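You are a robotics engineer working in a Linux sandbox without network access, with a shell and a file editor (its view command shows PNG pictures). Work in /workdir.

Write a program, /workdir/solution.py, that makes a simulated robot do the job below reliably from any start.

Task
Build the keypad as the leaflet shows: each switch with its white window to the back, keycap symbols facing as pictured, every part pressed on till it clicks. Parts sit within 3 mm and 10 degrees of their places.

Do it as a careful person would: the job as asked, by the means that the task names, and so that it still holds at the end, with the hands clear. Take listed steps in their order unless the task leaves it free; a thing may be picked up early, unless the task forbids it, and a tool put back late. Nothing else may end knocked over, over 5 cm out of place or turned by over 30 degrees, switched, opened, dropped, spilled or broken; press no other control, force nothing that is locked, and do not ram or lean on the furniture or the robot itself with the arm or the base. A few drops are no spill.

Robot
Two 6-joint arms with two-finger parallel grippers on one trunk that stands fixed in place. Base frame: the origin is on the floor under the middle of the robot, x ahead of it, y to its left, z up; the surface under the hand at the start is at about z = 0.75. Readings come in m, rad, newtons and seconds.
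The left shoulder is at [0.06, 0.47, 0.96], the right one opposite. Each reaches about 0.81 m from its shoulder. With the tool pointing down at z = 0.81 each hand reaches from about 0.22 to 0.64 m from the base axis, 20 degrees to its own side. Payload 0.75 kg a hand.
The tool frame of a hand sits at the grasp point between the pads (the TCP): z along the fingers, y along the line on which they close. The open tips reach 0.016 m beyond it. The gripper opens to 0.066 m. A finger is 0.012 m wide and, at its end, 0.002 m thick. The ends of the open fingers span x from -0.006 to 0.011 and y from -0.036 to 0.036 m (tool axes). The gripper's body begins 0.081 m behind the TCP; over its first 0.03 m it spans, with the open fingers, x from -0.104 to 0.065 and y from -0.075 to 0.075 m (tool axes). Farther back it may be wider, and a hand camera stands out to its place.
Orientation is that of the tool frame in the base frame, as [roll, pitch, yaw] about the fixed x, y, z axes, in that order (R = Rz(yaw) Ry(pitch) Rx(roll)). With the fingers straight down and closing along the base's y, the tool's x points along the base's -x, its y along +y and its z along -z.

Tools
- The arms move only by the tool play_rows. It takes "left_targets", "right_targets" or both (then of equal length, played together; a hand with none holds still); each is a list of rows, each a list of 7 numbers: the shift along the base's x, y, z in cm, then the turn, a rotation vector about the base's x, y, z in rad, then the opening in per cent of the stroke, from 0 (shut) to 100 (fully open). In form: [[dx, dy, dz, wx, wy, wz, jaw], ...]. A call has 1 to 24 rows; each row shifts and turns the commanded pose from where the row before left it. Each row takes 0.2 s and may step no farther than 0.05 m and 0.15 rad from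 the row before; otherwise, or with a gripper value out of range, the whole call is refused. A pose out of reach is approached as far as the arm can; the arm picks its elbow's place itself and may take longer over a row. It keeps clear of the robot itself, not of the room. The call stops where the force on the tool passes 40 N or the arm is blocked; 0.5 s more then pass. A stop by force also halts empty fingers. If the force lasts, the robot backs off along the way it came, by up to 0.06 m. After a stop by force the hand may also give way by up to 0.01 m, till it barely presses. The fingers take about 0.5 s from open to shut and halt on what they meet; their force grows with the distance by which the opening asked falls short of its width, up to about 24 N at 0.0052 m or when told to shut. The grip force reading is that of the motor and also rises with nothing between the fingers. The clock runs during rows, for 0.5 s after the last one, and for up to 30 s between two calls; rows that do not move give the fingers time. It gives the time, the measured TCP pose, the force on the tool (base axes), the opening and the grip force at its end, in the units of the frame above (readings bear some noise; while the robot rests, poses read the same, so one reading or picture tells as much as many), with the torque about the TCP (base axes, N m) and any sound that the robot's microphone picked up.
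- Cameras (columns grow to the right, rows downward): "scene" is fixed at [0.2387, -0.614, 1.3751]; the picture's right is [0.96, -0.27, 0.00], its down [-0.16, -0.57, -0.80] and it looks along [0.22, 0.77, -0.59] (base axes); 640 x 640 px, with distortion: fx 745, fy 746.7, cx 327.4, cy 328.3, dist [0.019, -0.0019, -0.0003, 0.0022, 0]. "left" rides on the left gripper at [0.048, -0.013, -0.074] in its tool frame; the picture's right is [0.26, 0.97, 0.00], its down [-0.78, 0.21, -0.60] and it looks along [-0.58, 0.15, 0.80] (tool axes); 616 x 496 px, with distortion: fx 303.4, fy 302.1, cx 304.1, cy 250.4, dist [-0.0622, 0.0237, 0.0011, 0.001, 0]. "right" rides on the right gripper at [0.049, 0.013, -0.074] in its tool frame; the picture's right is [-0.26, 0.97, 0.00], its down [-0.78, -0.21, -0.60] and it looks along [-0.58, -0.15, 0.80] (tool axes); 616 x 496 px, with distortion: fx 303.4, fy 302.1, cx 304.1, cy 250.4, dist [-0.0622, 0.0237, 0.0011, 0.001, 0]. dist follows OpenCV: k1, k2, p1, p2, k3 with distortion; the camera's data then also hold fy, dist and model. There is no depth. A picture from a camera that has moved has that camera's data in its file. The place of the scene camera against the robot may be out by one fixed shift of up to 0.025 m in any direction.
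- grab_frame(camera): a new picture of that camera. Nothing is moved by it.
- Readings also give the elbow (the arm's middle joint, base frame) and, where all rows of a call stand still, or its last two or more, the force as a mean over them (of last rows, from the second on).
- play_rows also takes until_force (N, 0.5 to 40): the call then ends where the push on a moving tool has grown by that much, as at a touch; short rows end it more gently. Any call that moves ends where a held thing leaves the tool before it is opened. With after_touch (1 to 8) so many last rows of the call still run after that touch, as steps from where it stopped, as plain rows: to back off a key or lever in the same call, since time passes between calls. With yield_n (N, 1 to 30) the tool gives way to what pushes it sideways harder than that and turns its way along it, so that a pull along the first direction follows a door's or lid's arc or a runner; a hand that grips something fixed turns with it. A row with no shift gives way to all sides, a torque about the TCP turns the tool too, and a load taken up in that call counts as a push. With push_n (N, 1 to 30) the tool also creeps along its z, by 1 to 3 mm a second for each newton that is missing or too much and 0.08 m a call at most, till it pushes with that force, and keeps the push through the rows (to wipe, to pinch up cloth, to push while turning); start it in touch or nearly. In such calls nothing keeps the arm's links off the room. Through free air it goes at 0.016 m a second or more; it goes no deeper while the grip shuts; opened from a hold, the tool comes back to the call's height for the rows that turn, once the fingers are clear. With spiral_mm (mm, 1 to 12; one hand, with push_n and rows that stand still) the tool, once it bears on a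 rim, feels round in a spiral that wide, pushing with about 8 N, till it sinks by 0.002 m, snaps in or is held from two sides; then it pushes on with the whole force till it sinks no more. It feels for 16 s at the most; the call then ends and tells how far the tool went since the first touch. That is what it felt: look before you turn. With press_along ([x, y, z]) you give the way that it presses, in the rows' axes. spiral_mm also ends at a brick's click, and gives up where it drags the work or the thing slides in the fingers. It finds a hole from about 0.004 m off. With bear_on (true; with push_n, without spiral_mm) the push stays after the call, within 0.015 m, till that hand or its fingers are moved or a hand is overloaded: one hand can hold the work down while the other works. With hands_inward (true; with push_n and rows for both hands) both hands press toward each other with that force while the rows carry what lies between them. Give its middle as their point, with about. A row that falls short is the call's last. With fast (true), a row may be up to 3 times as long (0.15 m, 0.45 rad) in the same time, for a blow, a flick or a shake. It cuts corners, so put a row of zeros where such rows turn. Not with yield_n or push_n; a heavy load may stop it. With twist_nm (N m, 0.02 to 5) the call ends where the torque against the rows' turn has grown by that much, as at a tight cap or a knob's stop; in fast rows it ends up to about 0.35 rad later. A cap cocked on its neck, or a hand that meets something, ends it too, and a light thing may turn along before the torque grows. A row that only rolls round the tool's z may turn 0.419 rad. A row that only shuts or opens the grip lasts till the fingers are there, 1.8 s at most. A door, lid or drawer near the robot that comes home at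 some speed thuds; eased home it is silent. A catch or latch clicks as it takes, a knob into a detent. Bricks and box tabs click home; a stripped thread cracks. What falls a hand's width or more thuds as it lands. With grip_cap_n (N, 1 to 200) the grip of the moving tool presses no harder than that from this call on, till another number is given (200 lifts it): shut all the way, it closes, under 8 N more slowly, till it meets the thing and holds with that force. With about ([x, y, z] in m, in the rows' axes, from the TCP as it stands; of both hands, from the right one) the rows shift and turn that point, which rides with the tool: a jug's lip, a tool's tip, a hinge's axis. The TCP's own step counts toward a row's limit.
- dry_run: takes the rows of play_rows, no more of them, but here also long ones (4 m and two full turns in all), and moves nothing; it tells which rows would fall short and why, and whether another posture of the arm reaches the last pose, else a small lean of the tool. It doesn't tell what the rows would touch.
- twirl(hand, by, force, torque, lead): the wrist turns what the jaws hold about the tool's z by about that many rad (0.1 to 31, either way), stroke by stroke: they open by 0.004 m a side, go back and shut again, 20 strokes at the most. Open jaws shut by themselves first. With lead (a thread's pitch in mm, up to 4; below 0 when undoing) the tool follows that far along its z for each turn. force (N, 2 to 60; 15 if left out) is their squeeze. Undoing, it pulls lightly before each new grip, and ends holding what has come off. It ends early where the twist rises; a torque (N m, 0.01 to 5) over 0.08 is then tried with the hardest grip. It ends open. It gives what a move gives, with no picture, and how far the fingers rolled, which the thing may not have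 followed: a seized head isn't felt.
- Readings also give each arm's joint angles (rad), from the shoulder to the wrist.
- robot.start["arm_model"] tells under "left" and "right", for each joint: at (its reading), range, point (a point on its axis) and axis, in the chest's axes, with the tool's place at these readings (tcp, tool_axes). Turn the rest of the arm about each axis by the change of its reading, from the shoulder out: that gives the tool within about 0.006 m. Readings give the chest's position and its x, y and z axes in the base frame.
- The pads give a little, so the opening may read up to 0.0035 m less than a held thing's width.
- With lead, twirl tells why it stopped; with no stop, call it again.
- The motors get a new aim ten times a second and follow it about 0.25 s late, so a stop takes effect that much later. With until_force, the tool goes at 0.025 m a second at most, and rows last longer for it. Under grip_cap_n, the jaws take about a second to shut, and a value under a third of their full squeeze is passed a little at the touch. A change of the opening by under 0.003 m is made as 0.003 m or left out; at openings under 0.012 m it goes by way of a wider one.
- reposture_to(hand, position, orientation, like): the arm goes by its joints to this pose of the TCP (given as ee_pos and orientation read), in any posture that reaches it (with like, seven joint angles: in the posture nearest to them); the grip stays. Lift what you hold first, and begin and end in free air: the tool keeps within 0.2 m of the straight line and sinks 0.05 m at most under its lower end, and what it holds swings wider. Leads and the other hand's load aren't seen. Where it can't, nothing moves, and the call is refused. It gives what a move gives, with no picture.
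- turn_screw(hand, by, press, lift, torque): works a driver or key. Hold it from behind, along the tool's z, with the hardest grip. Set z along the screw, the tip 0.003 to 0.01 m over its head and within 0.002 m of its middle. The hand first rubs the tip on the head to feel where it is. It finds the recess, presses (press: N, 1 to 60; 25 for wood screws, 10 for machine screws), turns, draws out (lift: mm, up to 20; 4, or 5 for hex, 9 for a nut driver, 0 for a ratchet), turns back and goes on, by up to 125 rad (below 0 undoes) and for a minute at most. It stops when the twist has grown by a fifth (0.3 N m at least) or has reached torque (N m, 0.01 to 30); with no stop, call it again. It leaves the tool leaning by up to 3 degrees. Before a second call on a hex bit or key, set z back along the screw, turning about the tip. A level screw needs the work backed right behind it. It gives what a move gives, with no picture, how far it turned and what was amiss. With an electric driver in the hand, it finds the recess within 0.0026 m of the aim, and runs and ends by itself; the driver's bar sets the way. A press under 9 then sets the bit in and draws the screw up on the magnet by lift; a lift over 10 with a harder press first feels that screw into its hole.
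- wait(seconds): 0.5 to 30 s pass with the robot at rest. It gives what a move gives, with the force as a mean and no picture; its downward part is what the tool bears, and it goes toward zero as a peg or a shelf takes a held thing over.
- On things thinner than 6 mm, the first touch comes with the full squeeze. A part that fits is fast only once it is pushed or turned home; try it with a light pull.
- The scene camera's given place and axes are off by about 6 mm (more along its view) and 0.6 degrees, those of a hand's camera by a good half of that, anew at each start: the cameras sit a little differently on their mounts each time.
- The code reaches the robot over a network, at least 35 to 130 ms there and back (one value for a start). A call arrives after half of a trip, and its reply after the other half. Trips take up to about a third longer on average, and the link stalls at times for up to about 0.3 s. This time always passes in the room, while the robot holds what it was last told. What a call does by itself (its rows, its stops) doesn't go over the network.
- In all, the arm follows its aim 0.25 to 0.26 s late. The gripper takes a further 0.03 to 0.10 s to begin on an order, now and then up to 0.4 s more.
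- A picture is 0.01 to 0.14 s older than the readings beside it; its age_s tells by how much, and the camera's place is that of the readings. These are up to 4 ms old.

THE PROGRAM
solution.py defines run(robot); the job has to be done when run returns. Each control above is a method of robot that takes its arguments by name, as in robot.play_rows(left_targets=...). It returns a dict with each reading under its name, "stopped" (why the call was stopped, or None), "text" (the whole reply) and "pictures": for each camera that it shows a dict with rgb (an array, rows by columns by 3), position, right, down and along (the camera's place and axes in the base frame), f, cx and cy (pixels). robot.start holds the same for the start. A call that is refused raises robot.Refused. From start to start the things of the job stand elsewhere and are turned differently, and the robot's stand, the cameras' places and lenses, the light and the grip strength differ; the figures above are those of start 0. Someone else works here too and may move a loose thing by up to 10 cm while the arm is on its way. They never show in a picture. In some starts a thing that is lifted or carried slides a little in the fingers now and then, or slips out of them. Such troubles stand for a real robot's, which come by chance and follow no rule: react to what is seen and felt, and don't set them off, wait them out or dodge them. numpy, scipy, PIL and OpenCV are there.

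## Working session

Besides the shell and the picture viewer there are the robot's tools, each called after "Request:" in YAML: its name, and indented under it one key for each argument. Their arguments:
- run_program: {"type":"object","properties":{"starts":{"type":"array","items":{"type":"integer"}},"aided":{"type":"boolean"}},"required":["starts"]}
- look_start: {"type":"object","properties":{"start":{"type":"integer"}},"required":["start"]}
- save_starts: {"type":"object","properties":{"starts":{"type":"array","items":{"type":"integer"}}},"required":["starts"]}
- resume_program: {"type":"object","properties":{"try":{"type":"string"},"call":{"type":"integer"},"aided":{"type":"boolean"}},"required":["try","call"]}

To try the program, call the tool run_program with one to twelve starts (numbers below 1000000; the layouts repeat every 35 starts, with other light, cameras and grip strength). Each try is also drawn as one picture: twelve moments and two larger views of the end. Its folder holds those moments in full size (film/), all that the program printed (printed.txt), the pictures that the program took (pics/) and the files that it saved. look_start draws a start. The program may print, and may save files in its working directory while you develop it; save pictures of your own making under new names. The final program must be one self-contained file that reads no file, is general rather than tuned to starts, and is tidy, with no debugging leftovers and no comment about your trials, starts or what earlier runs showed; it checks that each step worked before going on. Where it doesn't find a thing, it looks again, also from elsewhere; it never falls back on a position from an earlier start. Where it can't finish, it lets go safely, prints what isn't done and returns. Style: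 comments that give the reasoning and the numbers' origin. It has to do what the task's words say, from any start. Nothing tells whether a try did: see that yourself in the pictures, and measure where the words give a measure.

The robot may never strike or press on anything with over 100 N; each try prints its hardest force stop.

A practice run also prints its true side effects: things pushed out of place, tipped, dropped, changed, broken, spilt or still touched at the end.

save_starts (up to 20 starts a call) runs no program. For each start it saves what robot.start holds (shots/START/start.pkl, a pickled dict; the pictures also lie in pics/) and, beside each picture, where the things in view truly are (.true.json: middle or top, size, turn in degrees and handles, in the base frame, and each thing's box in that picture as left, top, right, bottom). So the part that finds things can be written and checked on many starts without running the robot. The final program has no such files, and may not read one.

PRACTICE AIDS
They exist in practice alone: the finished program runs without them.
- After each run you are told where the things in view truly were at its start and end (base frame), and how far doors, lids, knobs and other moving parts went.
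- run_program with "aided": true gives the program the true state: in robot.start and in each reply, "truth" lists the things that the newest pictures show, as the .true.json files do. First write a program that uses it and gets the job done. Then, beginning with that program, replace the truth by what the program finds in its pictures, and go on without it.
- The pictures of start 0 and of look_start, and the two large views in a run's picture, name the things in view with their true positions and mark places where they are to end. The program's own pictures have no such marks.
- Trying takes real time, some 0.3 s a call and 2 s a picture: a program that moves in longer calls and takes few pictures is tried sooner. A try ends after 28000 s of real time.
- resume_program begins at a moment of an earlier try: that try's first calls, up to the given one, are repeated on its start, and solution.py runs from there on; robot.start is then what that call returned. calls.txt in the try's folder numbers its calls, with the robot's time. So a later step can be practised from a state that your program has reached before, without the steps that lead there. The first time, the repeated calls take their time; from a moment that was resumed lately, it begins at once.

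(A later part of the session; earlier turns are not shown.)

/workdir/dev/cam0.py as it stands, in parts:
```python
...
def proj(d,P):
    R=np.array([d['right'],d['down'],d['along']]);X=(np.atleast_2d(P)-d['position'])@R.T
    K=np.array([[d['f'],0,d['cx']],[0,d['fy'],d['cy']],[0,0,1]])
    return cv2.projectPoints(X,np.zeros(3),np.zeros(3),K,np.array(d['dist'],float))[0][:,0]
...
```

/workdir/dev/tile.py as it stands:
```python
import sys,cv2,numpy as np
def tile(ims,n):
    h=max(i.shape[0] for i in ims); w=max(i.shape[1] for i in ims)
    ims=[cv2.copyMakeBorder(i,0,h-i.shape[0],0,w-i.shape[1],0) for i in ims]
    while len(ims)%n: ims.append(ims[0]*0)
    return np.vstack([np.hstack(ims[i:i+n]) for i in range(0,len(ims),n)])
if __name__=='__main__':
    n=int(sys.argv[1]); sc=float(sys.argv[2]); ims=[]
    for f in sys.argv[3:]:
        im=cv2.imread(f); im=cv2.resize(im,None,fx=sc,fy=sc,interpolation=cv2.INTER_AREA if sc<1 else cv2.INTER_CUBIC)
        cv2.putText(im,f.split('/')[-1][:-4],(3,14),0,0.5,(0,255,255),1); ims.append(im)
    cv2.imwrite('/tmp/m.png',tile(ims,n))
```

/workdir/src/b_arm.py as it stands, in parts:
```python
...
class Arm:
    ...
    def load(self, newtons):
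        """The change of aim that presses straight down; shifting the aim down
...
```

Request:
run_program:
  starts: [35,36,8,9,11,18,21,22,25,27,32,34]
  aided: true

```text
start 35: the program ran to its end; ended at 80 s after 57 calls; force stops 0; side effects: none; picture: runs/011_start35/film.png
truly, at the start (base frame, m): keypad case middle [0.423, 0.095, 0.767], turned -49.0 degrees; blue key switch middle [0.516, 0.027, 0.759], turned -1.0 degrees; orange key switch middle [0.544, 0.165, 0.759], turned -64.0 degrees; purple key switch middle [0.41, 0.323, 0.759], turned 172.0 degrees; yellow keycap middle [0.615, -0.129, 0.755], turned 49.0 degrees; green keycap middle [0.439, 0.238, 0.755], turned 171.0 degrees; red keycap middle [0.304, -0.143, 0.755], turned 27.0 degrees; volume knob middle [0.529, 0.219, 0.767], turned 104.0 degrees; fuse middle [0.507, -0.253, 0.77], turned -90.0 degrees; keycap rack middle [0.499, -0.07, 0.755], turned -90.0 degrees; fuse cap middle [0.507, -0.305, 0.78], turned -90.0 degrees; switch rack middle [0.531, 0.249, 0.755], turned -96.0 degrees; preamp valve middle [0.577, -0.253, 0.789], turned -90.0 degrees; pilot lamp lens middle [0.507, -0.357, 0.778], turned -90.0 degrees; preamp valve middle [0.577, -0.305, 0.789], turned -90.0 degrees; valve rack middle [0.577, -0.305, 0.76], turned -90.0 degrees
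truly, at the end (base frame, m): keypad case middle [0.423, 0.095, 0.767], turned -49.0 degrees; blue key switch middle [0.516, 0.027, 0.759], turned -1.0 degrees; orange key switch middle [0.544, 0.165, 0.759], turned -64.0 degrees; purple key switch middle [0.41, 0.323, 0.759], turned 172.0 degrees; yellow keycap middle [0.615, -0.129, 0.755], turned 49.0 degrees; green keycap middle [0.439, 0.238, 0.755], turned 171.0 degrees; red keycap middle [0.304, -0.143, 0.755], turned 27.0 degrees; volume knob middle [0.529, 0.219, 0.767], turned 104.0 degrees; yellow power lead middle [0.333, 0.547, 0.752]; red patch lead middle [0.435, 0.547, 0.754]; pilot lamp lens middle [0.507, -0.357, 0.778], turned -90.0 degrees; fuse cap middle [0.507, -0.305, 0.78], turned -90.0 degrees; jack plug middle [0.405, 0.639, 0.757], turned 0.0 degrees; jack plug middle [0.465, 0.639, 0.757], turned 0.0 degrees; preamp valve middle [0.577, -0.357, 0.789], turned -90.0 degrees; preamp valve middle [0.577, -0.305, 0.789], turned -90.0 degrees
miss [ 1.7 -3.5  1.3 -1.  -8.2 -3.9] -> [-0.4  1.1 -1.3  3.   2.   3.8]
miss [-3.2 -0.6 -2.7  2.2 -3.4 -6.4] -> [ 0.3  0.1  0.   1.4 -0.7  0.6]
miss [ 0.7  2.6 -3.6  4.7  8.5 10.3] -> [ 0.6  0.1 -0.2  1.8  1.8  3.3]
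miss [ -0.3  -0.9   0.4  -1.8  -1.  -10.5] -> [-0.4  1.  -0.3  2.2  4.1  1.5]
miss [-0.4  2.2 -1.2 -2.9  1.1  6.5] -> [-0.2 -0.4  1.1 -0.2 -1.6 -1.5]
miss [-3.6  1.5 -0.6 -7.  -4.1  0.2] -> [ 1.1  0.8  0.9  1.7 -4.7  3.8]
miss [-1.3  0.9 -4.1 -6.2  0.3  9.2] -> [ 0.5 -0.   0.6  3.6 -3.5 -4.8]

start 36: the program ran to its end; ended at 94 s after 61 calls; force stops 0; side effects: none; picture: runs/011_start36/film.png
truly, at the start (base frame, m): keypad case middle [0.427, 0.09, 0.767], turned -56.0 degrees; blue key switch middle [0.315, 0.241, 0.759], turned 41.0 degrees; orange key switch middle [0.311, 0.006, 0.759], turned 63.0 degrees; purple key switch middle [0.318, 0.354, 0.759], turned 168.0 degrees; yellow keycap middle [0.549, -0.025, 0.755], turned -25.0 degrees; green keycap middle [0.508, 0.235, 0.76], turned -83.0 degrees; red keycap middle [0.467, -0.149, 0.755], turned -68.0 degrees; volume knob middle [0.36, 0.244, 0.767], turned 172.0 degrees; keycap rack middle [0.449, -0.07, 0.755], turned -90.0 degrees; fuse middle [0.457, -0.253, 0.77], turned -90.0 degrees; preamp valve middle [0.527, -0.253, 0.789], turned -90.0 degrees; preamp valve middle [0.527, -0.305, 0.789], turned -90.0 degrees; valve rack middle [0.527, -0.305, 0.76], turned -90.0 degrees; power valve middle [0.599, -0.253, 0.8], turned -90.0 degrees; preamp valve middle [0.527, -0.357, 0.789], turned -90.0 degrees; rectifier valve middle [0.599, -0.305, 0.804], turned -90.0 degrees
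truly, at the end (base frame, m): keypad case middle [0.427, 0.09, 0.767], turned -56.0 degrees; blue key switch middle [0.315, 0.241, 0.759], turned 41.0 degrees; orange key switch middle [0.311, 0.006, 0.759], turned 63.0 degrees; purple key switch middle [0.318, 0.354, 0.759], turned 168.0 degrees; yellow keycap middle [0.549, -0.025, 0.755], turned -25.0 degrees; green keycap middle [0.508, 0.235, 0.76], turned -83.0 degrees; red keycap middle [0.467, -0.149, 0.755], turned -68.0 degrees; volume knob middle [0.36, 0.244, 0.767], turned 172.0 degrees; yellow power lead middle [0.283, 0.547, 0.752]; red patch lead middle [0.385, 0.547, 0.754]; pilot lamp lens middle [0.457, -0.357, 0.778], turned -90.0 degrees; fuse cap middle [0.457, -0.305, 0.78], turned -90.0 degrees; jack plug middle [0.355, 0.639, 0.757], turned 0.0 degrees; power plug middle [0.313, 0.662, 0.755], turned 0.0 degrees; switch rack middle [0.429, 0.241, 0.755], turned -105.0 degrees; fuse middle [0.457, -0.253, 0.77], turned -90.0 degrees
miss [-1.2  1.7 -3.2 -2.9 -0.8 -6.6] -> [-0.4  0.5 -0.4 -3.9 -1.1 -3.6]
miss [-0.1 -1.   2.7 -3.3 -2.5  7.5] -> [ 0.6  0.   0.8  1.7 -1.2 -2.5]
miss [-1.6  2.  -5.5  6.2 10.8 10. ] -> [ 0.2 -0.7  0.4 -2.8 -4.6  0. ]
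miss [  3.5  -2.1   5.6 -11.4 -13.4 -10.5] -> [-1.2  1.3 -1.4  1.   1.2  1.5]
miss [-2.1  0.  -1.4  4.9  3.3 -8.5] -> [-0.9  0.2 -0.8  1.1  2.3 -2.5]
miss [-2.7  1.4 -0.3  0.2 -4.3  5.3] -> [ 0.   1.   0.3 -1.8 -4.2  4.4]
miss [ -1.7  -0.8 -10.1  -3.7  14.1   8.9] -> [-0.1  0.2  0.6  1.2 -2.3 -0. ]

start 8: the program ran to its end; ended at 72 s after 51 calls; force stops 0; side effects: none; picture: runs/011_start8/film.png
truly, at the start (base frame, m): keypad case middle [0.482, 0.019, 0.767], turned -56.0 degrees; blue key switch middle [0.46, -0.089, 0.759], turned 22.0 degrees; orange key switch middle [0.336, 0.247, 0.759], turned -166.0 degrees; purple key switch middle [0.47, 0.257, 0.758], turned -15.0 degrees; yellow keycap middle [0.508, -0.159, 0.764], turned 62.0 degrees; green keycap middle [0.372, -0.092, 0.755], turned -93.0 degrees; red keycap middle [0.497, -0.246, 0.755], turned -167.0 degrees; volume knob middle [0.548, -0.085, 0.758], turned 118.0 degrees; keycap rack middle [0.449, -0.17, 0.755], turned -90.0 degrees; fuse middle [0.457, -0.353, 0.77], turned -90.0 degrees; switch rack middle [0.482, 0.196, 0.755], turned -95.0 degrees; preamp valve middle [0.527, -0.353, 0.789], turned -90.0 degrees; fuse cap middle [0.457, -0.405, 0.78], turned -90.0 degrees; preamp valve middle [0.527, -0.405, 0.789], turned -90.0 degrees; pilot lamp lens middle [0.457, -0.457, 0.778], turned -90.0 degrees; power valve middle [0.599, -0.353, 0.8], turned -90.0 degrees
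truly, at the end (base frame, m): orange key switch middle [0.336, 0.247, 0.759], turned -166.0 degrees; purple key switch middle [0.47, 0.257, 0.758], turned -15.0 degrees; red patch lead middle [0.385, 0.447, 0.754]; fuse cap middle [0.457, -0.405, 0.78], turned -90.0 degrees; pilot lamp lens middle [0.457, -0.457, 0.778], turned -90.0 degrees; fuse middle [0.457, -0.353, 0.77], turned -90.0 degrees; preamp valve middle [0.527, -0.405, 0.789], turned -90.0 degrees; preamp valve middle [0.527, -0.457, 0.789], turned -90.0 degrees; preamp valve middle [0.527, -0.353, 0.789], turned -90.0 degrees; valve rack middle [0.527, -0.405, 0.76], turned -90.0 degrees; pedalboard middle [0.52, 0.62, 0.797], turned -90.0 degrees; rectifier valve middle [0.599, -0.405, 0.804], turned -90.0 degrees; keycap rack middle [0.449, -0.17, 0.755], turned -90.0 degrees; power valve middle [0.599, -0.457, 0.8], turned -90.0 degrees; switch rack middle [0.482, 0.196, 0.755], turned -95.0 degrees; power valve middle [0.599, -0.353, 0.8], turned -90.0 degrees
miss [-1.2  1.2 -4.9  6.7  1.6 -3.5] -> [-0.7 -0.6  0.  -1.6  0.1  0.4]
miss [ 1.7 -0.6 -0.7  2.6 -0.1  4.4] -> [-0.2  0.4 -0.6  4.5  2.1 -4.6]
miss [  0.2   0.6  -2.5   2.5 -11.    7. ] -> [ 0.4  0.7  1.2 -0.2 -1.6  1. ]
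miss [ 0.1  0.9  0.3  5.3 -5.3 -5.4] -> [-0.   0.4  1.3  3.3 -5.4  0.6]
miss [-0.  -0.8 -3.5 -2.2 -4.7 -2.9] -> [ 0.2  0.5  0.7 -0.9 -1.9  2.1]
miss [-0.2 -1.3  1.5  6.9  0.9 -4.2] -> [-0.9 -0.8 -1.4 -6.2  3.4  3.8]
miss [ 0.8  0.3  1.1  1.2 -4.6  3.4] -> [-0.1  0.3  0.3  2.6 -1.3  1.4]

start 9: the program ran to its end; ended at 57 s after 44 calls; force stops 0; side effects: none; picture: runs/011_start9/film.png
truly, at the start (base frame, m): keypad case middle [0.509, 0.14, 0.767], turned -90.0 degrees; blue key switch middle [0.589, 0.007, 0.759], turned 91.0 degrees; orange key switch middle [0.578, 0.194, 0.759], turned -173.0 degrees; purple key switch middle [0.616, 0.058, 0.759], turned -38.0 degrees; yellow keycap middle [0.389, 0.106, 0.755], turned 157.0 degrees; green keycap middle [0.609, 0.114, 0.755], turned 125.0 degrees; red keycap middle [0.386, -0.068, 0.76], turned 48.0 degrees; volume knob middle [0.604, -0.073, 0.758], turned 93.0 degrees; keycap rack middle [0.451, -0.006, 0.755], turned -83.0 degrees; switch rack middle [0.499, 0.3, 0.755], turned -90.0 degrees; fuse middle [0.507, -0.203, 0.77], turned -90.0 degrees; fuse cap middle [0.507, -0.255, 0.78], turned -90.0 degrees; preamp valve middle [0.577, -0.203, 0.789], turned -90.0 degrees; pilot lamp lens middle [0.507, -0.307, 0.778], turned -90.0 degrees; preamp valve middle [0.577, -0.255, 0.789], turned -90.0 degrees; valve rack middle [0.577, -0.255, 0.76], turned -90.0 degrees
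truly, at the end (base frame, m): keypad case middle [0.509, 0.14, 0.767], turned -90.0 degrees; blue key switch middle [0.589, 0.007, 0.759], turned 91.0 degrees; orange key switch middle [0.578, 0.194, 0.759], turned -173.0 degrees; purple key switch middle [0.616, 0.058, 0.759], turned -38.0 degrees; yellow keycap middle [0.389, 0.106, 0.755], turned 157.0 degrees; green keycap middle [0.609, 0.114, 0.755], turned 125.0 degrees; red keycap middle [0.386, -0.068, 0.76], turned 48.0 degrees; volume knob middle [0.604, -0.073, 0.758], turned 93.0 degrees; leaflet middle [0.752, 0.131, 0.883], turned -87.0 degrees; switch rack middle [0.499, 0.3, 0.755], turned -90.0 degrees; keycap rack middle [0.451, -0.006, 0.755], turned -83.0 degrees; preamp valve middle [0.577, -0.203, 0.789], turned -90.0 degrees; power valve middle [0.649, -0.203, 0.8], turned -90.0 degrees; pilot lamp lens middle [0.507, -0.307, 0.778], turned -90.0 degrees; fuse middle [0.507, -0.203, 0.77], turned -90.0 degrees; fuse cap middle [0.507, -0.255, 0.78], turned -90.0 degrees
miss [-0.4 -0.8  0.5  1.7 -8.6 -3.1] -> [-0.5  0.9 -2.5  3.4  1.3 -3.1]
miss [ -1.6   1.4  -4.5 -12.6   6.3   2.2] -> [-0.3 -0.3 -0.5  0.2  0.3  0.2]
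miss [  1.1  -1.5  -0.   -2.8 -15.1   0.1] -> [ 0.  -0.5  1.4  3.6 -3.5 -1.2]
miss [-1.7  0.  -5.5  9.1 -0.3 -1.6] -> [ 0.4 -0.1  0.3  0.5 -3.6  5.4]
miss [-0.6 -1.3  0.8 -1.5  3.1 -1.5] -> [ 0.7  0.1  1.2 -2.9 -7.7  3.6]
blocked out of reach

start 11: the program ran to its end; ended at 73 s after 52 calls; force stops 0; side effects: none; picture: runs/011_start11/film.png
truly, at the start (base frame, m): keypad case middle [0.379, 0.077, 0.767], turned -112.0 degrees; blue key switch middle [0.45, 0.281, 0.759], turned -142.0 degrees; orange key switch middle [0.498, 0.168, 0.759], turned -173.0 degrees; purple key switch middle [0.281, 0.081, 0.759], turned -7.0 degrees; yellow keycap middle [0.27, -0.104, 0.755], turned 26.0 degrees; green keycap middle [0.397, 0.293, 0.764], turned 5.0 degrees; red keycap middle [0.348, -0.134, 0.762], turned 40.0 degrees; volume knob middle [0.357, -0.064, 0.767], turned 178.0 degrees; keycap rack middle [0.395, -0.084, 0.755], turned -96.0 degrees; fuse middle [0.407, -0.253, 0.77], turned -90.0 degrees; preamp valve middle [0.477, -0.253, 0.789], turned -90.0 degrees; preamp valve middle [0.477, -0.305, 0.789], turned -90.0 degrees; power valve middle [0.549, -0.253, 0.8], turned -90.0 degrees; pilot lamp lens middle [0.407, -0.357, 0.778], turned -90.0 degrees; valve rack middle [0.477, -0.305, 0.76], turned -90.0 degrees; rectifier valve middle [0.549, -0.305, 0.804], turned -90.0 degrees
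truly, at the end (base frame, m): keypad case middle [0.379, 0.077, 0.767], turned -112.0 degrees; blue key switch middle [0.45, 0.281, 0.759], turned -142.0 degrees; orange key switch middle [0.498, 0.168, 0.759], turned -173.0 degrees; purple key switch middle [0.281, 0.081, 0.759], turned -7.0 degrees; yellow keycap middle [0.27, -0.104, 0.755], turned 26.0 degrees; green keycap middle [0.397, 0.293, 0.764], turned 5.0 degrees; red keycap middle [0.348, -0.134, 0.762], turned 40.0 degrees; volume knob middle [0.357, -0.064, 0.767], turned 178.0 degrees; yellow power lead middle [0.233, 0.547, 0.752]; pilot lamp lens middle [0.407, -0.357, 0.778], turned -90.0 degrees; red patch lead middle [0.335, 0.547, 0.754]; switch rack middle [0.333, 0.276, 0.755], turned -65.0 degrees; preamp valve middle [0.477, -0.357, 0.789], turned -90.0 degrees; jack plug middle [0.305, 0.639, 0.757], turned 0.0 degrees; preamp valve middle [0.477, -0.305, 0.789], turned -90.0 degrees; jack plug middle [0.365, 0.639, 0.757], turned 0.0 degrees
miss [ 1.5  0.7 -0.7 -1.1 -1.2  1.3] -> [-0.4 -0.4 -0.6  2.6 -3.  -5.7]
miss [ 1.6 -1.6  1.7 -3.5 -5.1 -3.1] -> [-0.1 -0.  -0.  -0.5 -4.  -1.1]
miss [-1.7  0.9 -2.   3.6  8.2  4.2] -> [ 0.2 -0.   0.  -2.  -2.6  2.2]
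miss [-1.1  2.6 -1.9 -0.2  5.4  1.1] -> [ 0.1  0.6 -0.2 -0.2  2.5  2.1]
miss [-2.7  2.2 -1.4 -7.7 -8.9 10.4] -> [ 0.1 -0.2  0.5 -3.4 -1.5  1.4]
miss [-1.5 -0.8 -0.9 -2.6  6.5 -7.2] -> [ 0.6  0.2  0.2 -0.5 -2.5 -1.2]
miss [-0.2  0.6  0.4 -0.6  1.5 10.9] -> [-0.2  0.6  0.4 -0.6  1.5 10.9]

start 18: the program ran to its end; ended at 77 s after 49 calls; force stops 0; side effects: none; picture: runs/011_start18/film.png
truly, at the start (base frame, m): keypad case middle [0.464, 0.01, 0.767], turned 15.0 degrees; blue key switch middle [0.562, 0.053, 0.759], turned 12.0 degrees; orange key switch middle [0.303, 0.097, 0.759], turned -133.0 degrees; purple key switch middle [0.347, 0.178, 0.759], turned 79.0 degrees; yellow keycap middle [0.371, -0.154, 0.755], turned -58.0 degrees; green keycap middle [0.621, -0.17, 0.755], turned 31.0 degrees; red keycap middle [0.391, 0.086, 0.755], turned 26.0 degrees; volume knob middle [0.395, 0.131, 0.762], turned -162.0 degrees; keycap rack middle [0.499, -0.17, 0.755], turned -90.0 degrees; fuse middle [0.507, -0.353, 0.77], turned -90.0 degrees; switch rack middle [0.473, 0.142, 0.755], turned -90.0 degrees; preamp valve middle [0.577, -0.353, 0.789], turned -90.0 degrees; preamp valve middle [0.577, -0.405, 0.789], turned -90.0 degrees
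truly, at the end (base frame, m): keypad case middle [0.464, 0.01, 0.767], turned 15.0 degrees; blue key switch middle [0.562, 0.053, 0.759], turned 12.0 degrees; orange key switch middle [0.303, 0.097, 0.759], turned -133.0 degrees; purple key switch middle [0.347, 0.178, 0.759], turned 79.0 degrees; yellow keycap middle [0.371, -0.154, 0.755], turned -58.0 degrees; green keycap middle [0.621, -0.17, 0.755], turned 31.0 degrees; red keycap middle [0.391, 0.086, 0.755], turned 26.0 degrees; volume knob middle [0.395, 0.131, 0.762], turned -162.0 degrees; yellow power lead middle [0.333, 0.447, 0.752]; red patch lead middle [0.435, 0.447, 0.754]; jack plug middle [0.405, 0.539, 0.757], turned 0.0 degrees; fuse cap middle [0.507, -0.405, 0.78], turned -90.0 degrees; pilot lamp lens middle [0.507, -0.457, 0.778], turned -90.0 degrees; jack plug middle [0.465, 0.539, 0.757], turned 0.0 degrees; fuse middle [0.507, -0.353, 0.77], turned -90.0 degrees; preamp valve middle [0.577, -0.405, 0.789], turned -90.0 degrees
miss [ -1.2  -1.6   0.2  -2.3 -12.   -2.5] -> [-0.2  0.5 -0.1  5.5  3.7 -0.6]
miss [-0.5  1.2 -3.9 -9.7 -0.3  4.4] -> [ 1.6 -0.4  0.7 -4.7 -4.2  1.4]
miss [-0.3 -1.2 -0.3 -1.  -0.3 -4.4] -> [-0.4 -0.5  0.5  1.  -1.3 -3.4]
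miss [-1.7 -1.  -0.7 -2.  -0.4  4.1] -> [-0.2  0.5 -1.3  2.5  1.8  8.1]
miss [ 0.1  0.7 -1.9 -5.4 -2.9 -3.2] -> [ 0.5  0.  -1.1 -1.9  0.9  0.9]
miss [-2.4 -2.6 -2.   5.   0.6 -4. ] -> [ 0.2  0.6  0.6 -1.5  6.4  2. ]
miss [  2.1   3.1   5.6   1.3 -11.7   6.2] -> [-0.5 -0.2 -1.4 -5.   1.6  1.9]

start 21: the program ran to its end; ended at 76 s after 59 calls; force stops 0; side effects: none; picture: runs/011_start21/film.png
truly, at the start (base frame, m): keypad case middle [0.405, 0.078, 0.767], turned 128.0 degrees; blue key switch middle [0.411, 0.195, 0.758], turned 167.0 degrees; orange key switch middle [0.505, 0.088, 0.759], turned 53.0 degrees; purple key switch middle [0.469, 0.18, 0.759], turned 30.0 degrees; yellow keycap middle [0.441, -0.074, 0.764], turned 114.0 degrees; green keycap middle [0.596, 0.097, 0.755], turned -177.0 degrees; red keycap middle [0.539, -0.059, 0.764], turned -170.0 degrees; volume knob middle [0.31, -0.008, 0.758], turned -13.0 degrees; switch rack middle [0.443, 0.276, 0.755], turned -91.0 degrees; keycap rack middle [0.499, -0.059, 0.755], turned -90.0 degrees; fuse middle [0.507, -0.253, 0.77], turned -90.0 degrees; fuse cap middle [0.507, -0.305, 0.78], turned -90.0 degrees; preamp valve middle [0.577, -0.253, 0.789], turned -90.0 degrees; preamp valve middle [0.577, -0.305, 0.789], turned -90.0 degrees; valve rack middle [0.577, -0.305, 0.76], turned -90.0 degrees; preamp valve middle [0.577, -0.357, 0.789], turned -90.0 degrees
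truly, at the end (base frame, m): keypad case middle [0.405, 0.078, 0.767], turned 128.0 degrees; blue key switch middle [0.411, 0.195, 0.758], turned 167.0 degrees; orange key switch middle [0.505, 0.088, 0.759], turned 53.0 degrees; purple key switch middle [0.469, 0.18, 0.759], turned 30.0 degrees; yellow keycap middle [0.441, -0.074, 0.764], turned 114.0 degrees; green keycap middle [0.596, 0.097, 0.755], turned -177.0 degrees; red keycap middle [0.539, -0.059, 0.764], turned -170.0 degrees; volume knob middle [0.315, -0.068, 0.758], turned -11.0 degrees; yellow power lead middle [0.333, 0.547, 0.752]; red patch lead middle [0.435, 0.547, 0.754]; pilot lamp lens middle [0.507, -0.357, 0.778], turned -90.0 degrees; switch rack middle [0.443, 0.276, 0.755], turned -91.0 degrees; fuse cap middle [0.507, -0.305, 0.78], turned -90.0 degrees; fuse middle [0.507, -0.253, 0.77], turned -90.0 degrees; preamp valve middle [0.577, -0.357, 0.789], turned -90.0 degrees; preamp valve middle [0.577, -0.305, 0.789], turned -90.0 degrees
miss [ 1.6  2.7 -2.7 -2.3 -3.3 -4.5] -> [-0.6  0.2  0.4 -2.3 -3.3 -2.5]
miss [  1.7  -4.1   5.6 -11.9 -17.4  -1.1] -> [-0.4  0.4 -1.2  1.4  1.5 -1.1]
miss [ 0.4  1.9 -2.3 10.1  2.1 -3.4] -> [ 0.3  0.4 -0.7 -0.2 -4.1  5.5]
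miss [-0.5  0.8  1.6 -0.2  3.5  0.8] -> [-0.   0.7 -1.6  5.5  2.5  0.9]
miss [ -1.9  -0.6  -0.3   0.8 -13.6  12.5] -> [-0.1  0.6 -0.4 -0.   0.6 -2.5]
miss [ 3.  -0.9 -1.3  2.7  2.1 -1.7] -> [ 0.1 -0.5  0.6  0.6  0.1 -0.7]
miss [-3.3  0.9 -1.3  3.4 10.1 -4.2] -> [-0.4 -0.7  0.1 -3.6  1.9 -2.2]

start 22: the program ran to its end; ended at 85 s after 59 calls; force stops 0; side effects: none; picture: runs/011_start22/film.png
truly, at the start (base frame, m): keypad case middle [0.402, 0.034, 0.767], turned 120.0 degrees; blue key switch middle [0.299, -0.04, 0.759], turned 148.0 degrees; orange key switch middle [0.435, 0.309, 0.759], turned 83.0 degrees; purple key switch middle [0.497, 0.03, 0.759], turned -77.0 degrees; yellow keycap middle [0.376, -0.162, 0.761], turned -145.0 degrees; green keycap middle [0.562, 0.081, 0.755], turned 66.0 degrees; red keycap middle [0.559, -0.142, 0.755], turned 8.0 degrees; volume knob middle [0.466, 0.193, 0.767], turned -146.0 degrees; keycap rack middle [0.45, -0.126, 0.755], turned -91.0 degrees; fuse middle [0.457, -0.303, 0.77], turned -90.0 degrees; preamp valve middle [0.527, -0.303, 0.789], turned -90.0 degrees; fuse cap middle [0.457, -0.355, 0.78], turned -90.0 degrees; preamp valve middle [0.527, -0.355, 0.789], turned -90.0 degrees; switch rack middle [0.436, 0.179, 0.755], turned -94.0 degrees; power valve middle [0.599, -0.303, 0.8], turned -90.0 degrees; pilot lamp lens middle [0.457, -0.407, 0.778], turned -90.0 degrees
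truly, at the end (base frame, m): keypad case middle [0.402, 0.034, 0.767], turned 120.0 degrees; blue key switch middle [0.299, -0.04, 0.759], turned 148.0 degrees; orange key switch middle [0.398, 0.256, 0.758], turned 45.0 degrees; purple key switch middle [0.497, 0.03, 0.759], turned -77.0 degrees; yellow keycap middle [0.376, -0.162, 0.761], turned -145.0 degrees; green keycap middle [0.562, 0.081, 0.755], turned 66.0 degrees; red keycap middle [0.559, -0.142, 0.755], turned 8.0 degrees; volume knob middle [0.466, 0.193, 0.767], turned -146.0 degrees; keycap rack middle [0.45, -0.126, 0.755], turned -91.0 degrees; preamp valve middle [0.527, -0.303, 0.789], turned -90.0 degrees; power valve middle [0.599, -0.303, 0.8], turned -90.0 degrees; fuse middle [0.457, -0.303, 0.77], turned -90.0 degrees; leaflet middle [0.695, 0.022, 0.883], turned -89.0 degrees; preamp valve middle [0.527, -0.355, 0.789], turned -90.0 degrees; rectifier valve middle [0.599, -0.355, 0.804], turned -90.0 degrees; valve rack middle [0.527, -0.355, 0.76], turned -90.0 degrees
miss [-1.5  0.7 -3.   5.4 -4.1 -4.4] -> [ 0.2 -0.2 -0.   0.7 -1.9  4.6]
miss [ 0.6 -2.5  2.7 -7.1 -7.3 -3.7] -> [ 0.7  0.1  0.1 -2.1 -2.6  4. ]
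miss [ -0.4  -2.2  -0.2  -9.2  -0.4 -11.4] -> [ 0.1  0.2  0.4 -4.4  1.5  3.4]
miss [-1.1  2.6 -2.2  4.9 -9.9 -3.4] -> [ 0.   0.3 -0.2  1.6 -2.  -0.4]
miss [-3.2  1.1 -1.8  4.8  3.8 -0.5] -> [ 1.  -0.3  0.5 -1.8 -3.7 -2.5]
miss [-0.6 -0.1 -1.4 -5.   3.2  7.7] -> [ 0.4  0.4  0.9  1.  -1.3  3.7]
miss [ 2.9 -0.7  4.2  6.2 -9.3 -4.8] -> [ 0.2 -0.6  0.7 -1.3  2.2 -3.8]
blocked out of reach

start 25: the program ran to its end; ended at 77 s after 57 calls; force stops 0; side effects: none; picture: runs/011_start25/film.png
truly, at the start (base frame, m): keypad case middle [0.459, -0.06, 0.767], turned -90.0 degrees; blue key switch middle [0.356, -0.101, 0.759], turned 9.0 degrees; orange key switch middle [0.428, 0.224, 0.759], turned -112.0 degrees; purple key switch middle [0.523, -0.024, 0.759], turned 132.0 degrees; yellow keycap middle [0.541, -0.095, 0.755], turned 78.0 degrees; green keycap middle [0.269, -0.294, 0.755], turned -17.0 degrees; red keycap middle [0.551, -0.274, 0.755], turned 83.0 degrees; volume knob middle [0.308, 0.003, 0.758], turned -175.0 degrees; switch rack middle [0.449, 0.1, 0.755], turned -90.0 degrees; keycap rack middle [0.449, -0.22, 0.755], turned -90.0 degrees; red patch lead middle [0.385, 0.397, 0.754]; yellow power lead middle [0.283, 0.397, 0.752]; fuse middle [0.457, -0.403, 0.77], turned -90.0 degrees; preamp valve middle [0.527, -0.403, 0.789], turned -90.0 degrees; fuse cap middle [0.457, -0.455, 0.78], turned -90.0 degrees; leaflet middle [0.718, -0.022, 0.883], turned -78.0 degrees
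truly, at the end (base frame, m): keypad case middle [0.459, -0.06, 0.767], turned -90.0 degrees; blue key switch middle [0.264, -0.067, 0.757], turned -8.0 degrees; orange key switch middle [0.428, 0.224, 0.759], turned -112.0 degrees; purple key switch middle [0.523, -0.024, 0.759], turned 132.0 degrees; yellow keycap middle [0.541, -0.095, 0.755], turned 78.0 degrees; green keycap middle [0.269, -0.294, 0.755], turned -17.0 degrees; red keycap middle [0.551, -0.274, 0.755], turned 83.0 degrees; volume knob middle [0.308, 0.003, 0.758], turned -175.0 degrees; yellow power lead middle [0.283, 0.397, 0.752]; power plug middle [0.253, 0.512, 0.755], turned 0.0 degrees; power plug middle [0.313, 0.512, 0.755], turned 0.0 degrees; jack plug middle [0.355, 0.489, 0.757], turned 0.0 degrees; red patch lead middle [0.385, 0.397, 0.754]; jack plug middle [0.415, 0.489, 0.757], turned 0.0 degrees; fuse cap middle [0.457, -0.455, 0.78], turned -90.0 degrees; fuse middle [0.457, -0.403, 0.77], turned -90.0 degrees
miss [-1.5  4.6 -1.2  3.4  4.9 -0.9] -> [ 0.1 -0.5 -0.9  4.1  0.5  0. ]
miss [ 2.7 -2.  -1.9 -4.1  2.2  2.1] -> [-0.2 -0.9 -0.2 -3.1 -2.7  3.1]
miss [-2.   0.1 -4.7 -5.3  2.7 14.3] -> [ 0.5 -0.7  1.3  6.  -1.9 -3.7]
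miss [ 1.6  0.9  2.1  2.6 -8.1 -0.9] -> [ 0.6 -0.2 -0.5 -0.  -5.2 -0.9]
miss [-0.8 -0.1  6.1  0.  -8.7  0.5] -> [ 0.2  0.5  0.9 -2.3 -7.   0.7]
miss [ -3.3  -2.3  -9.4 -13.8  10.2  -1.7] -> [ 0.5 -0.1  1.2  3.4 -0.4 -2.8]
miss [  2.5   0.7   6.4  -2.7 -12.1  -3.5] -> [ 0.3  1.   1.5 -2.4  0.9  3.5]

start 27: the program ran to its end; ended at 69 s after 55 calls; force stops 0; side effects: none; picture: runs/011_start27/film.png
truly, at the start (base frame, m): keypad case middle [0.507, -0.224, 0.767], turned 9.0 degrees; blue key switch middle [0.365, -0.038, 0.759], turned 13.0 degrees; orange key switch middle [0.322, 0.144, 0.759], turned 85.0 degrees; purple key switch middle [0.471, 0.112, 0.759], turned -34.0 degrees; yellow keycap middle [0.639, -0.122, 0.755], turned 158.0 degrees; green keycap middle [0.449, 0.049, 0.755], turned 48.0 degrees; red keycap middle [0.412, 0.102, 0.755], turned 38.0 degrees; volume knob middle [0.447, -0.028, 0.758], turned -44.0 degrees; switch rack middle [0.449, 0.2, 0.755], turned -90.0 degrees; fuse middle [0.457, -0.303, 0.77], turned -90.0 degrees; keycap rack middle [0.449, -0.12, 0.755], turned -90.0 degrees; fuse cap middle [0.457, -0.355, 0.78], turned -90.0 degrees; preamp valve middle [0.527, -0.303, 0.789], turned -90.0 degrees; preamp valve middle [0.527, -0.355, 0.789], turned -90.0 degrees; leaflet middle [0.693, 0.153, 0.883], turned -82.0 degrees; power valve middle [0.599, -0.303, 0.8], turned -90.0 degrees
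truly, at the end (base frame, m): keypad case middle [0.507, -0.224, 0.767], turned 9.0 degrees; blue key switch middle [0.365, -0.038, 0.759], turned 13.0 degrees; orange key switch middle [0.322, 0.144, 0.759], turned 85.0 degrees; purple key switch middle [0.471, 0.112, 0.759], turned -34.0 degrees; yellow keycap middle [0.639, -0.122, 0.755], turned 158.0 degrees; green keycap middle [0.449, 0.049, 0.755], turned 48.0 degrees; red keycap middle [0.412, 0.102, 0.755], turned 38.0 degrees; volume knob middle [0.534, -0.003, 0.758], turned -44.0 degrees; keycap rack middle [0.449, -0.12, 0.755], turned -90.0 degrees; switch rack middle [0.449, 0.2, 0.755], turned -90.0 degrees; yellow power lead middle [0.283, 0.497, 0.752]; fuse middle [0.457, -0.303, 0.77], turned -90.0 degrees; red patch lead middle [0.385, 0.497, 0.754]; preamp valve middle [0.527, -0.303, 0.789], turned -90.0 degrees; jack plug middle [0.355, 0.589, 0.757], turned 0.0 degrees; leaflet middle [0.693, 0.153, 0.883], turned -82.0 degrees
miss [-2.1  0.8 -3.4 -4.2  3.4 -4.7] -> [ 0.1  0.2 -0.3  2.1 -1.5  2.3]
miss [ 2.3 -2.7  4.1 -7.1 -4.8 -3. ] -> [ 0.6 -0.5  2.7 -1.6  1.3  1. ]
miss [ 1.3 -0.6 -0.4 -0.5 -0.3 11.2] -> [ 0.2  0.3  0.5 -0.1 -2.6 -4.8]
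miss [-1.5  1.  -2.   0.2  5.9 -4.4] -> [-0.4 -0.  -0.3 -1.3  2.2 -4.4]
miss [ -1.   -0.5   1.5   1.9 -10.8   7.8] -> [-0.4 -0.1 -0.6 -3.  -0.1  0.8]
miss [-0.3  3.1  2.9  3.6  0.7  2.1] -> [-0.  -0.3 -0.2  1.1 -1.7 -1.4]
miss [-0.5  0.4 -3.8 19.9 -9.4 -8. ] -> [ 0.1 -0.3 -0.6 -0.6  4.1 -0.1]
blocked out of reach

start 32: the program ran to its end; ended at 83 s after 60 calls; force stops 0; side effects: none; picture: runs/011_start32/film.png
truly, at the start (base frame, m): keypad case middle [0.468, 0.122, 0.767], turned -13.0 degrees; blue key switch middle [0.316, 0.218, 0.759], turned 146.0 degrees; orange key switch middle [0.6, 0.282, 0.759], turned 163.0 degrees; purple key switch middle [0.364, 0.059, 0.759], turned 178.0 degrees; yellow keycap middle [0.495, -0.023, 0.755], turned 136.0 degrees; green keycap middle [0.616, 0.165, 0.755], turned 114.0 degrees; red keycap middle [0.313, -0.079, 0.764], turned -157.0 degrees; volume knob middle [0.435, 0.211, 0.767], turned -60.0 degrees; keycap rack middle [0.376, -0.063, 0.755], turned -72.0 degrees; fuse middle [0.507, -0.253, 0.77], turned -90.0 degrees; fuse cap middle [0.507, -0.305, 0.78], turned -90.0 degrees; preamp valve middle [0.577, -0.253, 0.789], turned -90.0 degrees; switch rack middle [0.499, 0.25, 0.755], turned -90.0 degrees; preamp valve middle [0.577, -0.305, 0.789], turned -90.0 degrees; pilot lamp lens middle [0.507, -0.357, 0.778], turned -90.0 degrees; valve rack middle [0.577, -0.305, 0.76], turned -90.0 degrees
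truly, at the end (base frame, m): keypad case middle [0.468, 0.122, 0.767], turned -13.0 degrees; blue key switch middle [0.316, 0.218, 0.759], turned 146.0 degrees; orange key switch middle [0.6, 0.282, 0.759], turned 163.0 degrees; purple key switch middle [0.364, 0.059, 0.759], turned 178.0 degrees; yellow keycap middle [0.486, -0.098, 0.755], turned 133.0 degrees; green keycap middle [0.616, 0.165, 0.755], turned 114.0 degrees; red keycap middle [0.313, -0.079, 0.764], turned -157.0 degrees; volume knob middle [0.435, 0.211, 0.767], turned -60.0 degrees; yellow power lead middle [0.333, 0.547, 0.752]; red patch lead middle [0.435, 0.547, 0.754]; pilot lamp lens middle [0.507, -0.357, 0.778], turned -90.0 degrees; fuse cap middle [0.507, -0.305, 0.78], turned -90.0 degrees; fuse middle [0.507, -0.253, 0.77], turned -90.0 degrees; switch rack middle [0.499, 0.25, 0.755], turned -90.0 degrees; preamp valve middle [0.577, -0.357, 0.789], turned -90.0 degrees; preamp valve middle [0.577, -0.305, 0.789], turned -90.0 degrees
miss [ -1.9   1.7  -3.9   7.4  -1.4 -15.8] -> [-0.2  0.  -0.5  1.  -1.3 -0.8]
miss [  3.4   0.2   6.3  -1.6 -11.6  14.8] -> [ 0.1  0.  -1.1 -1.4 -2.1 -4.2]
miss [ -0.7  -1.8  -0.   -5.4  -2.9 -13. ] -> [-0.6  0.7 -0.5  2.2  1.3  1. ]
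miss [ 1.3 -1.5  1.1 -5.6 -1.7 -1.5] -> [ 0.5 -0.2  1.   0.2 -1.6 -3.3]
miss [-1.4  2.5 -3.5 -4.3  5.8  8.3] -> [-0.2  0.3 -0.1 -1.2  1.7 -4.7]
miss [ -2.3   0.   -0.    8.  -16.2  -1.2] -> [ 1.2  0.5  1.6  1.8 -2.9 -0.7]
miss [ -2.9  -1.6  -5.7  -1.7   8.9 -10.7] -> [-0.4 -0.5 -0.6 -4.4  4.3  0.3]

start 34: the program ran to its end; ended at 47 s after 35 calls; force stops 0; side effects: none; picture: runs/011_start34/film.png
truly, at the start (base frame, m): keypad case middle [0.387, -0.028, 0.767], turned -45.0 degrees; blue key switch middle [0.318, 0.075, 0.759], turned -139.0 degrees; orange key switch middle [0.548, 0.149, 0.759], turned 161.0 degrees; purple key switch middle [0.49, 0.007, 0.759], turned 103.0 degrees; yellow keycap middle [0.53, 0.016, 0.755], turned -140.0 degrees; green keycap middle [0.282, -0.002, 0.755], turned -61.0 degrees; red keycap middle [0.482, -0.055, 0.755], turned -160.0 degrees; volume knob middle [0.37, -0.172, 0.762], turned -50.0 degrees; keycap rack middle [0.449, -0.22, 0.755], turned -90.0 degrees; switch rack middle [0.449, 0.1, 0.755], turned -90.0 degrees; fuse middle [0.457, -0.403, 0.77], turned -90.0 degrees; preamp valve middle [0.527, -0.403, 0.789], turned -90.0 degrees; leaflet middle [0.672, -0.093, 0.883], turned -92.0 degrees; fuse cap middle [0.457, -0.455, 0.78], turned -90.0 degrees; power valve middle [0.599, -0.403, 0.8], turned -90.0 degrees; yellow power lead middle [0.283, 0.397, 0.752]
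truly, at the end (base frame, m): keypad case middle [0.387, -0.028, 0.767], turned -45.0 degrees; blue key switch middle [0.318, 0.075, 0.759], turned -139.0 degrees; orange key switch middle [0.548, 0.149, 0.759], turned 161.0 degrees; purple key switch middle [0.538, -0.031, 0.759], turned 110.0 degrees; yellow keycap middle [0.53, 0.016, 0.755], turned -140.0 degrees; green keycap middle [0.282, -0.002, 0.755], turned -61.0 degrees; red keycap middle [0.482, -0.055, 0.755], turned -160.0 degrees; volume knob middle [0.37, -0.172, 0.762], turned -50.0 degrees; switch rack middle [0.449, 0.1, 0.755], turned -90.0 degrees; leaflet middle [0.672, -0.093, 0.883], turned -92.0 degrees; keycap rack middle [0.449, -0.22, 0.755], turned -90.0 degrees; fuse cap middle [0.457, -0.455, 0.78], turned -90.0 degrees; fuse middle [0.457, -0.403, 0.77], turned -90.0 degrees; pilot lamp lens middle [0.457, -0.507, 0.778], turned -90.0 degrees; preamp valve middle [0.527, -0.403, 0.789], turned -90.0 degrees; preamp valve middle [0.527, -0.455, 0.789], turned -90.0 degrees
miss [  0.1   0.1  -6.7  -6.5 -10.8 -10.6] -> [-0.2  0.7  0.3  3.1  0.2 -0.5]
miss [-0.1 -0.7  1.3  2.2 -1.2 -0.9] -> [-0.3  1.7  1.6  4.3  4.4  2.1]
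miss [ 0.5  0.4 -1.4 -5.  -5.8  6.4] -> [ 0.5  0.4 -1.4 -5.  -5.8  6.4]
miss [  0.1   0.2   2.3 -12.6  -2.6  -4.3] -> [-0.8 -0.4 -0.3  1.3  1.7 -0.1]
blocked out of reach
```

```bash
cd /workdir; ls runs | tail -12 | tr '\n' ' '
```

```text
011_start11 011_start18 011_start21 011_start22 011_start25 011_start27 011_start32 011_start34 011_start35 011_start36 011_start8 011_start9 
```

```bash
cd /workdir; cat > dev/data.py <<'E'
import sys; sys.path.insert(0,'/workdir/src'); sys.path.insert(0,'/workdir/dev')
import pickle,glob,numpy as np,cv2
from tile import tile
np.set_printoptions(precision=1,suppress=True,linewidth=170)
def logs(pat):
    out={}
    for f in sorted(glob.glob(f'/workdir/runs/{pat}/log.pkl')):
        out[f.split('/')[-2]]=pickle.load(open(f,'rb'))
    return out
def tr(d,name): return next((t for t in d['truth'] if t['name']==name),None)
def show(ims,n,f='/tmp/m.png'): cv2.imwrite(f,tile(ims,n))
def label(im,t): im=np.ascontiguousarray(im); cv2.putText(im,t,(2,11),0,0.4,(0,255,255),1); return im
E
python3 - <<'E'
import sys; sys.path.insert(0,'/workdir/dev')
from data import *; from cam0 import *
ims=[]
for k,log in logs('011*').items():
    for d in log:
        if d['tag'] in('scene','survey','case'): continue
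        t=tr(d,d['tag'])
        if t is None: continue
        u=proj(d,t['centre'])[0]
        im=cv2.getRectSubPix(d['rgb'][:,:,::-1].copy(),(110,110),tuple(map(float,u)))
        ims.append(label(cv2.resize(im,None,fx=1.2,fy=1.2),f"{k[9:]} T{t['tilt']}"))
show(ims,13)
E
```

```text
(no output)
```

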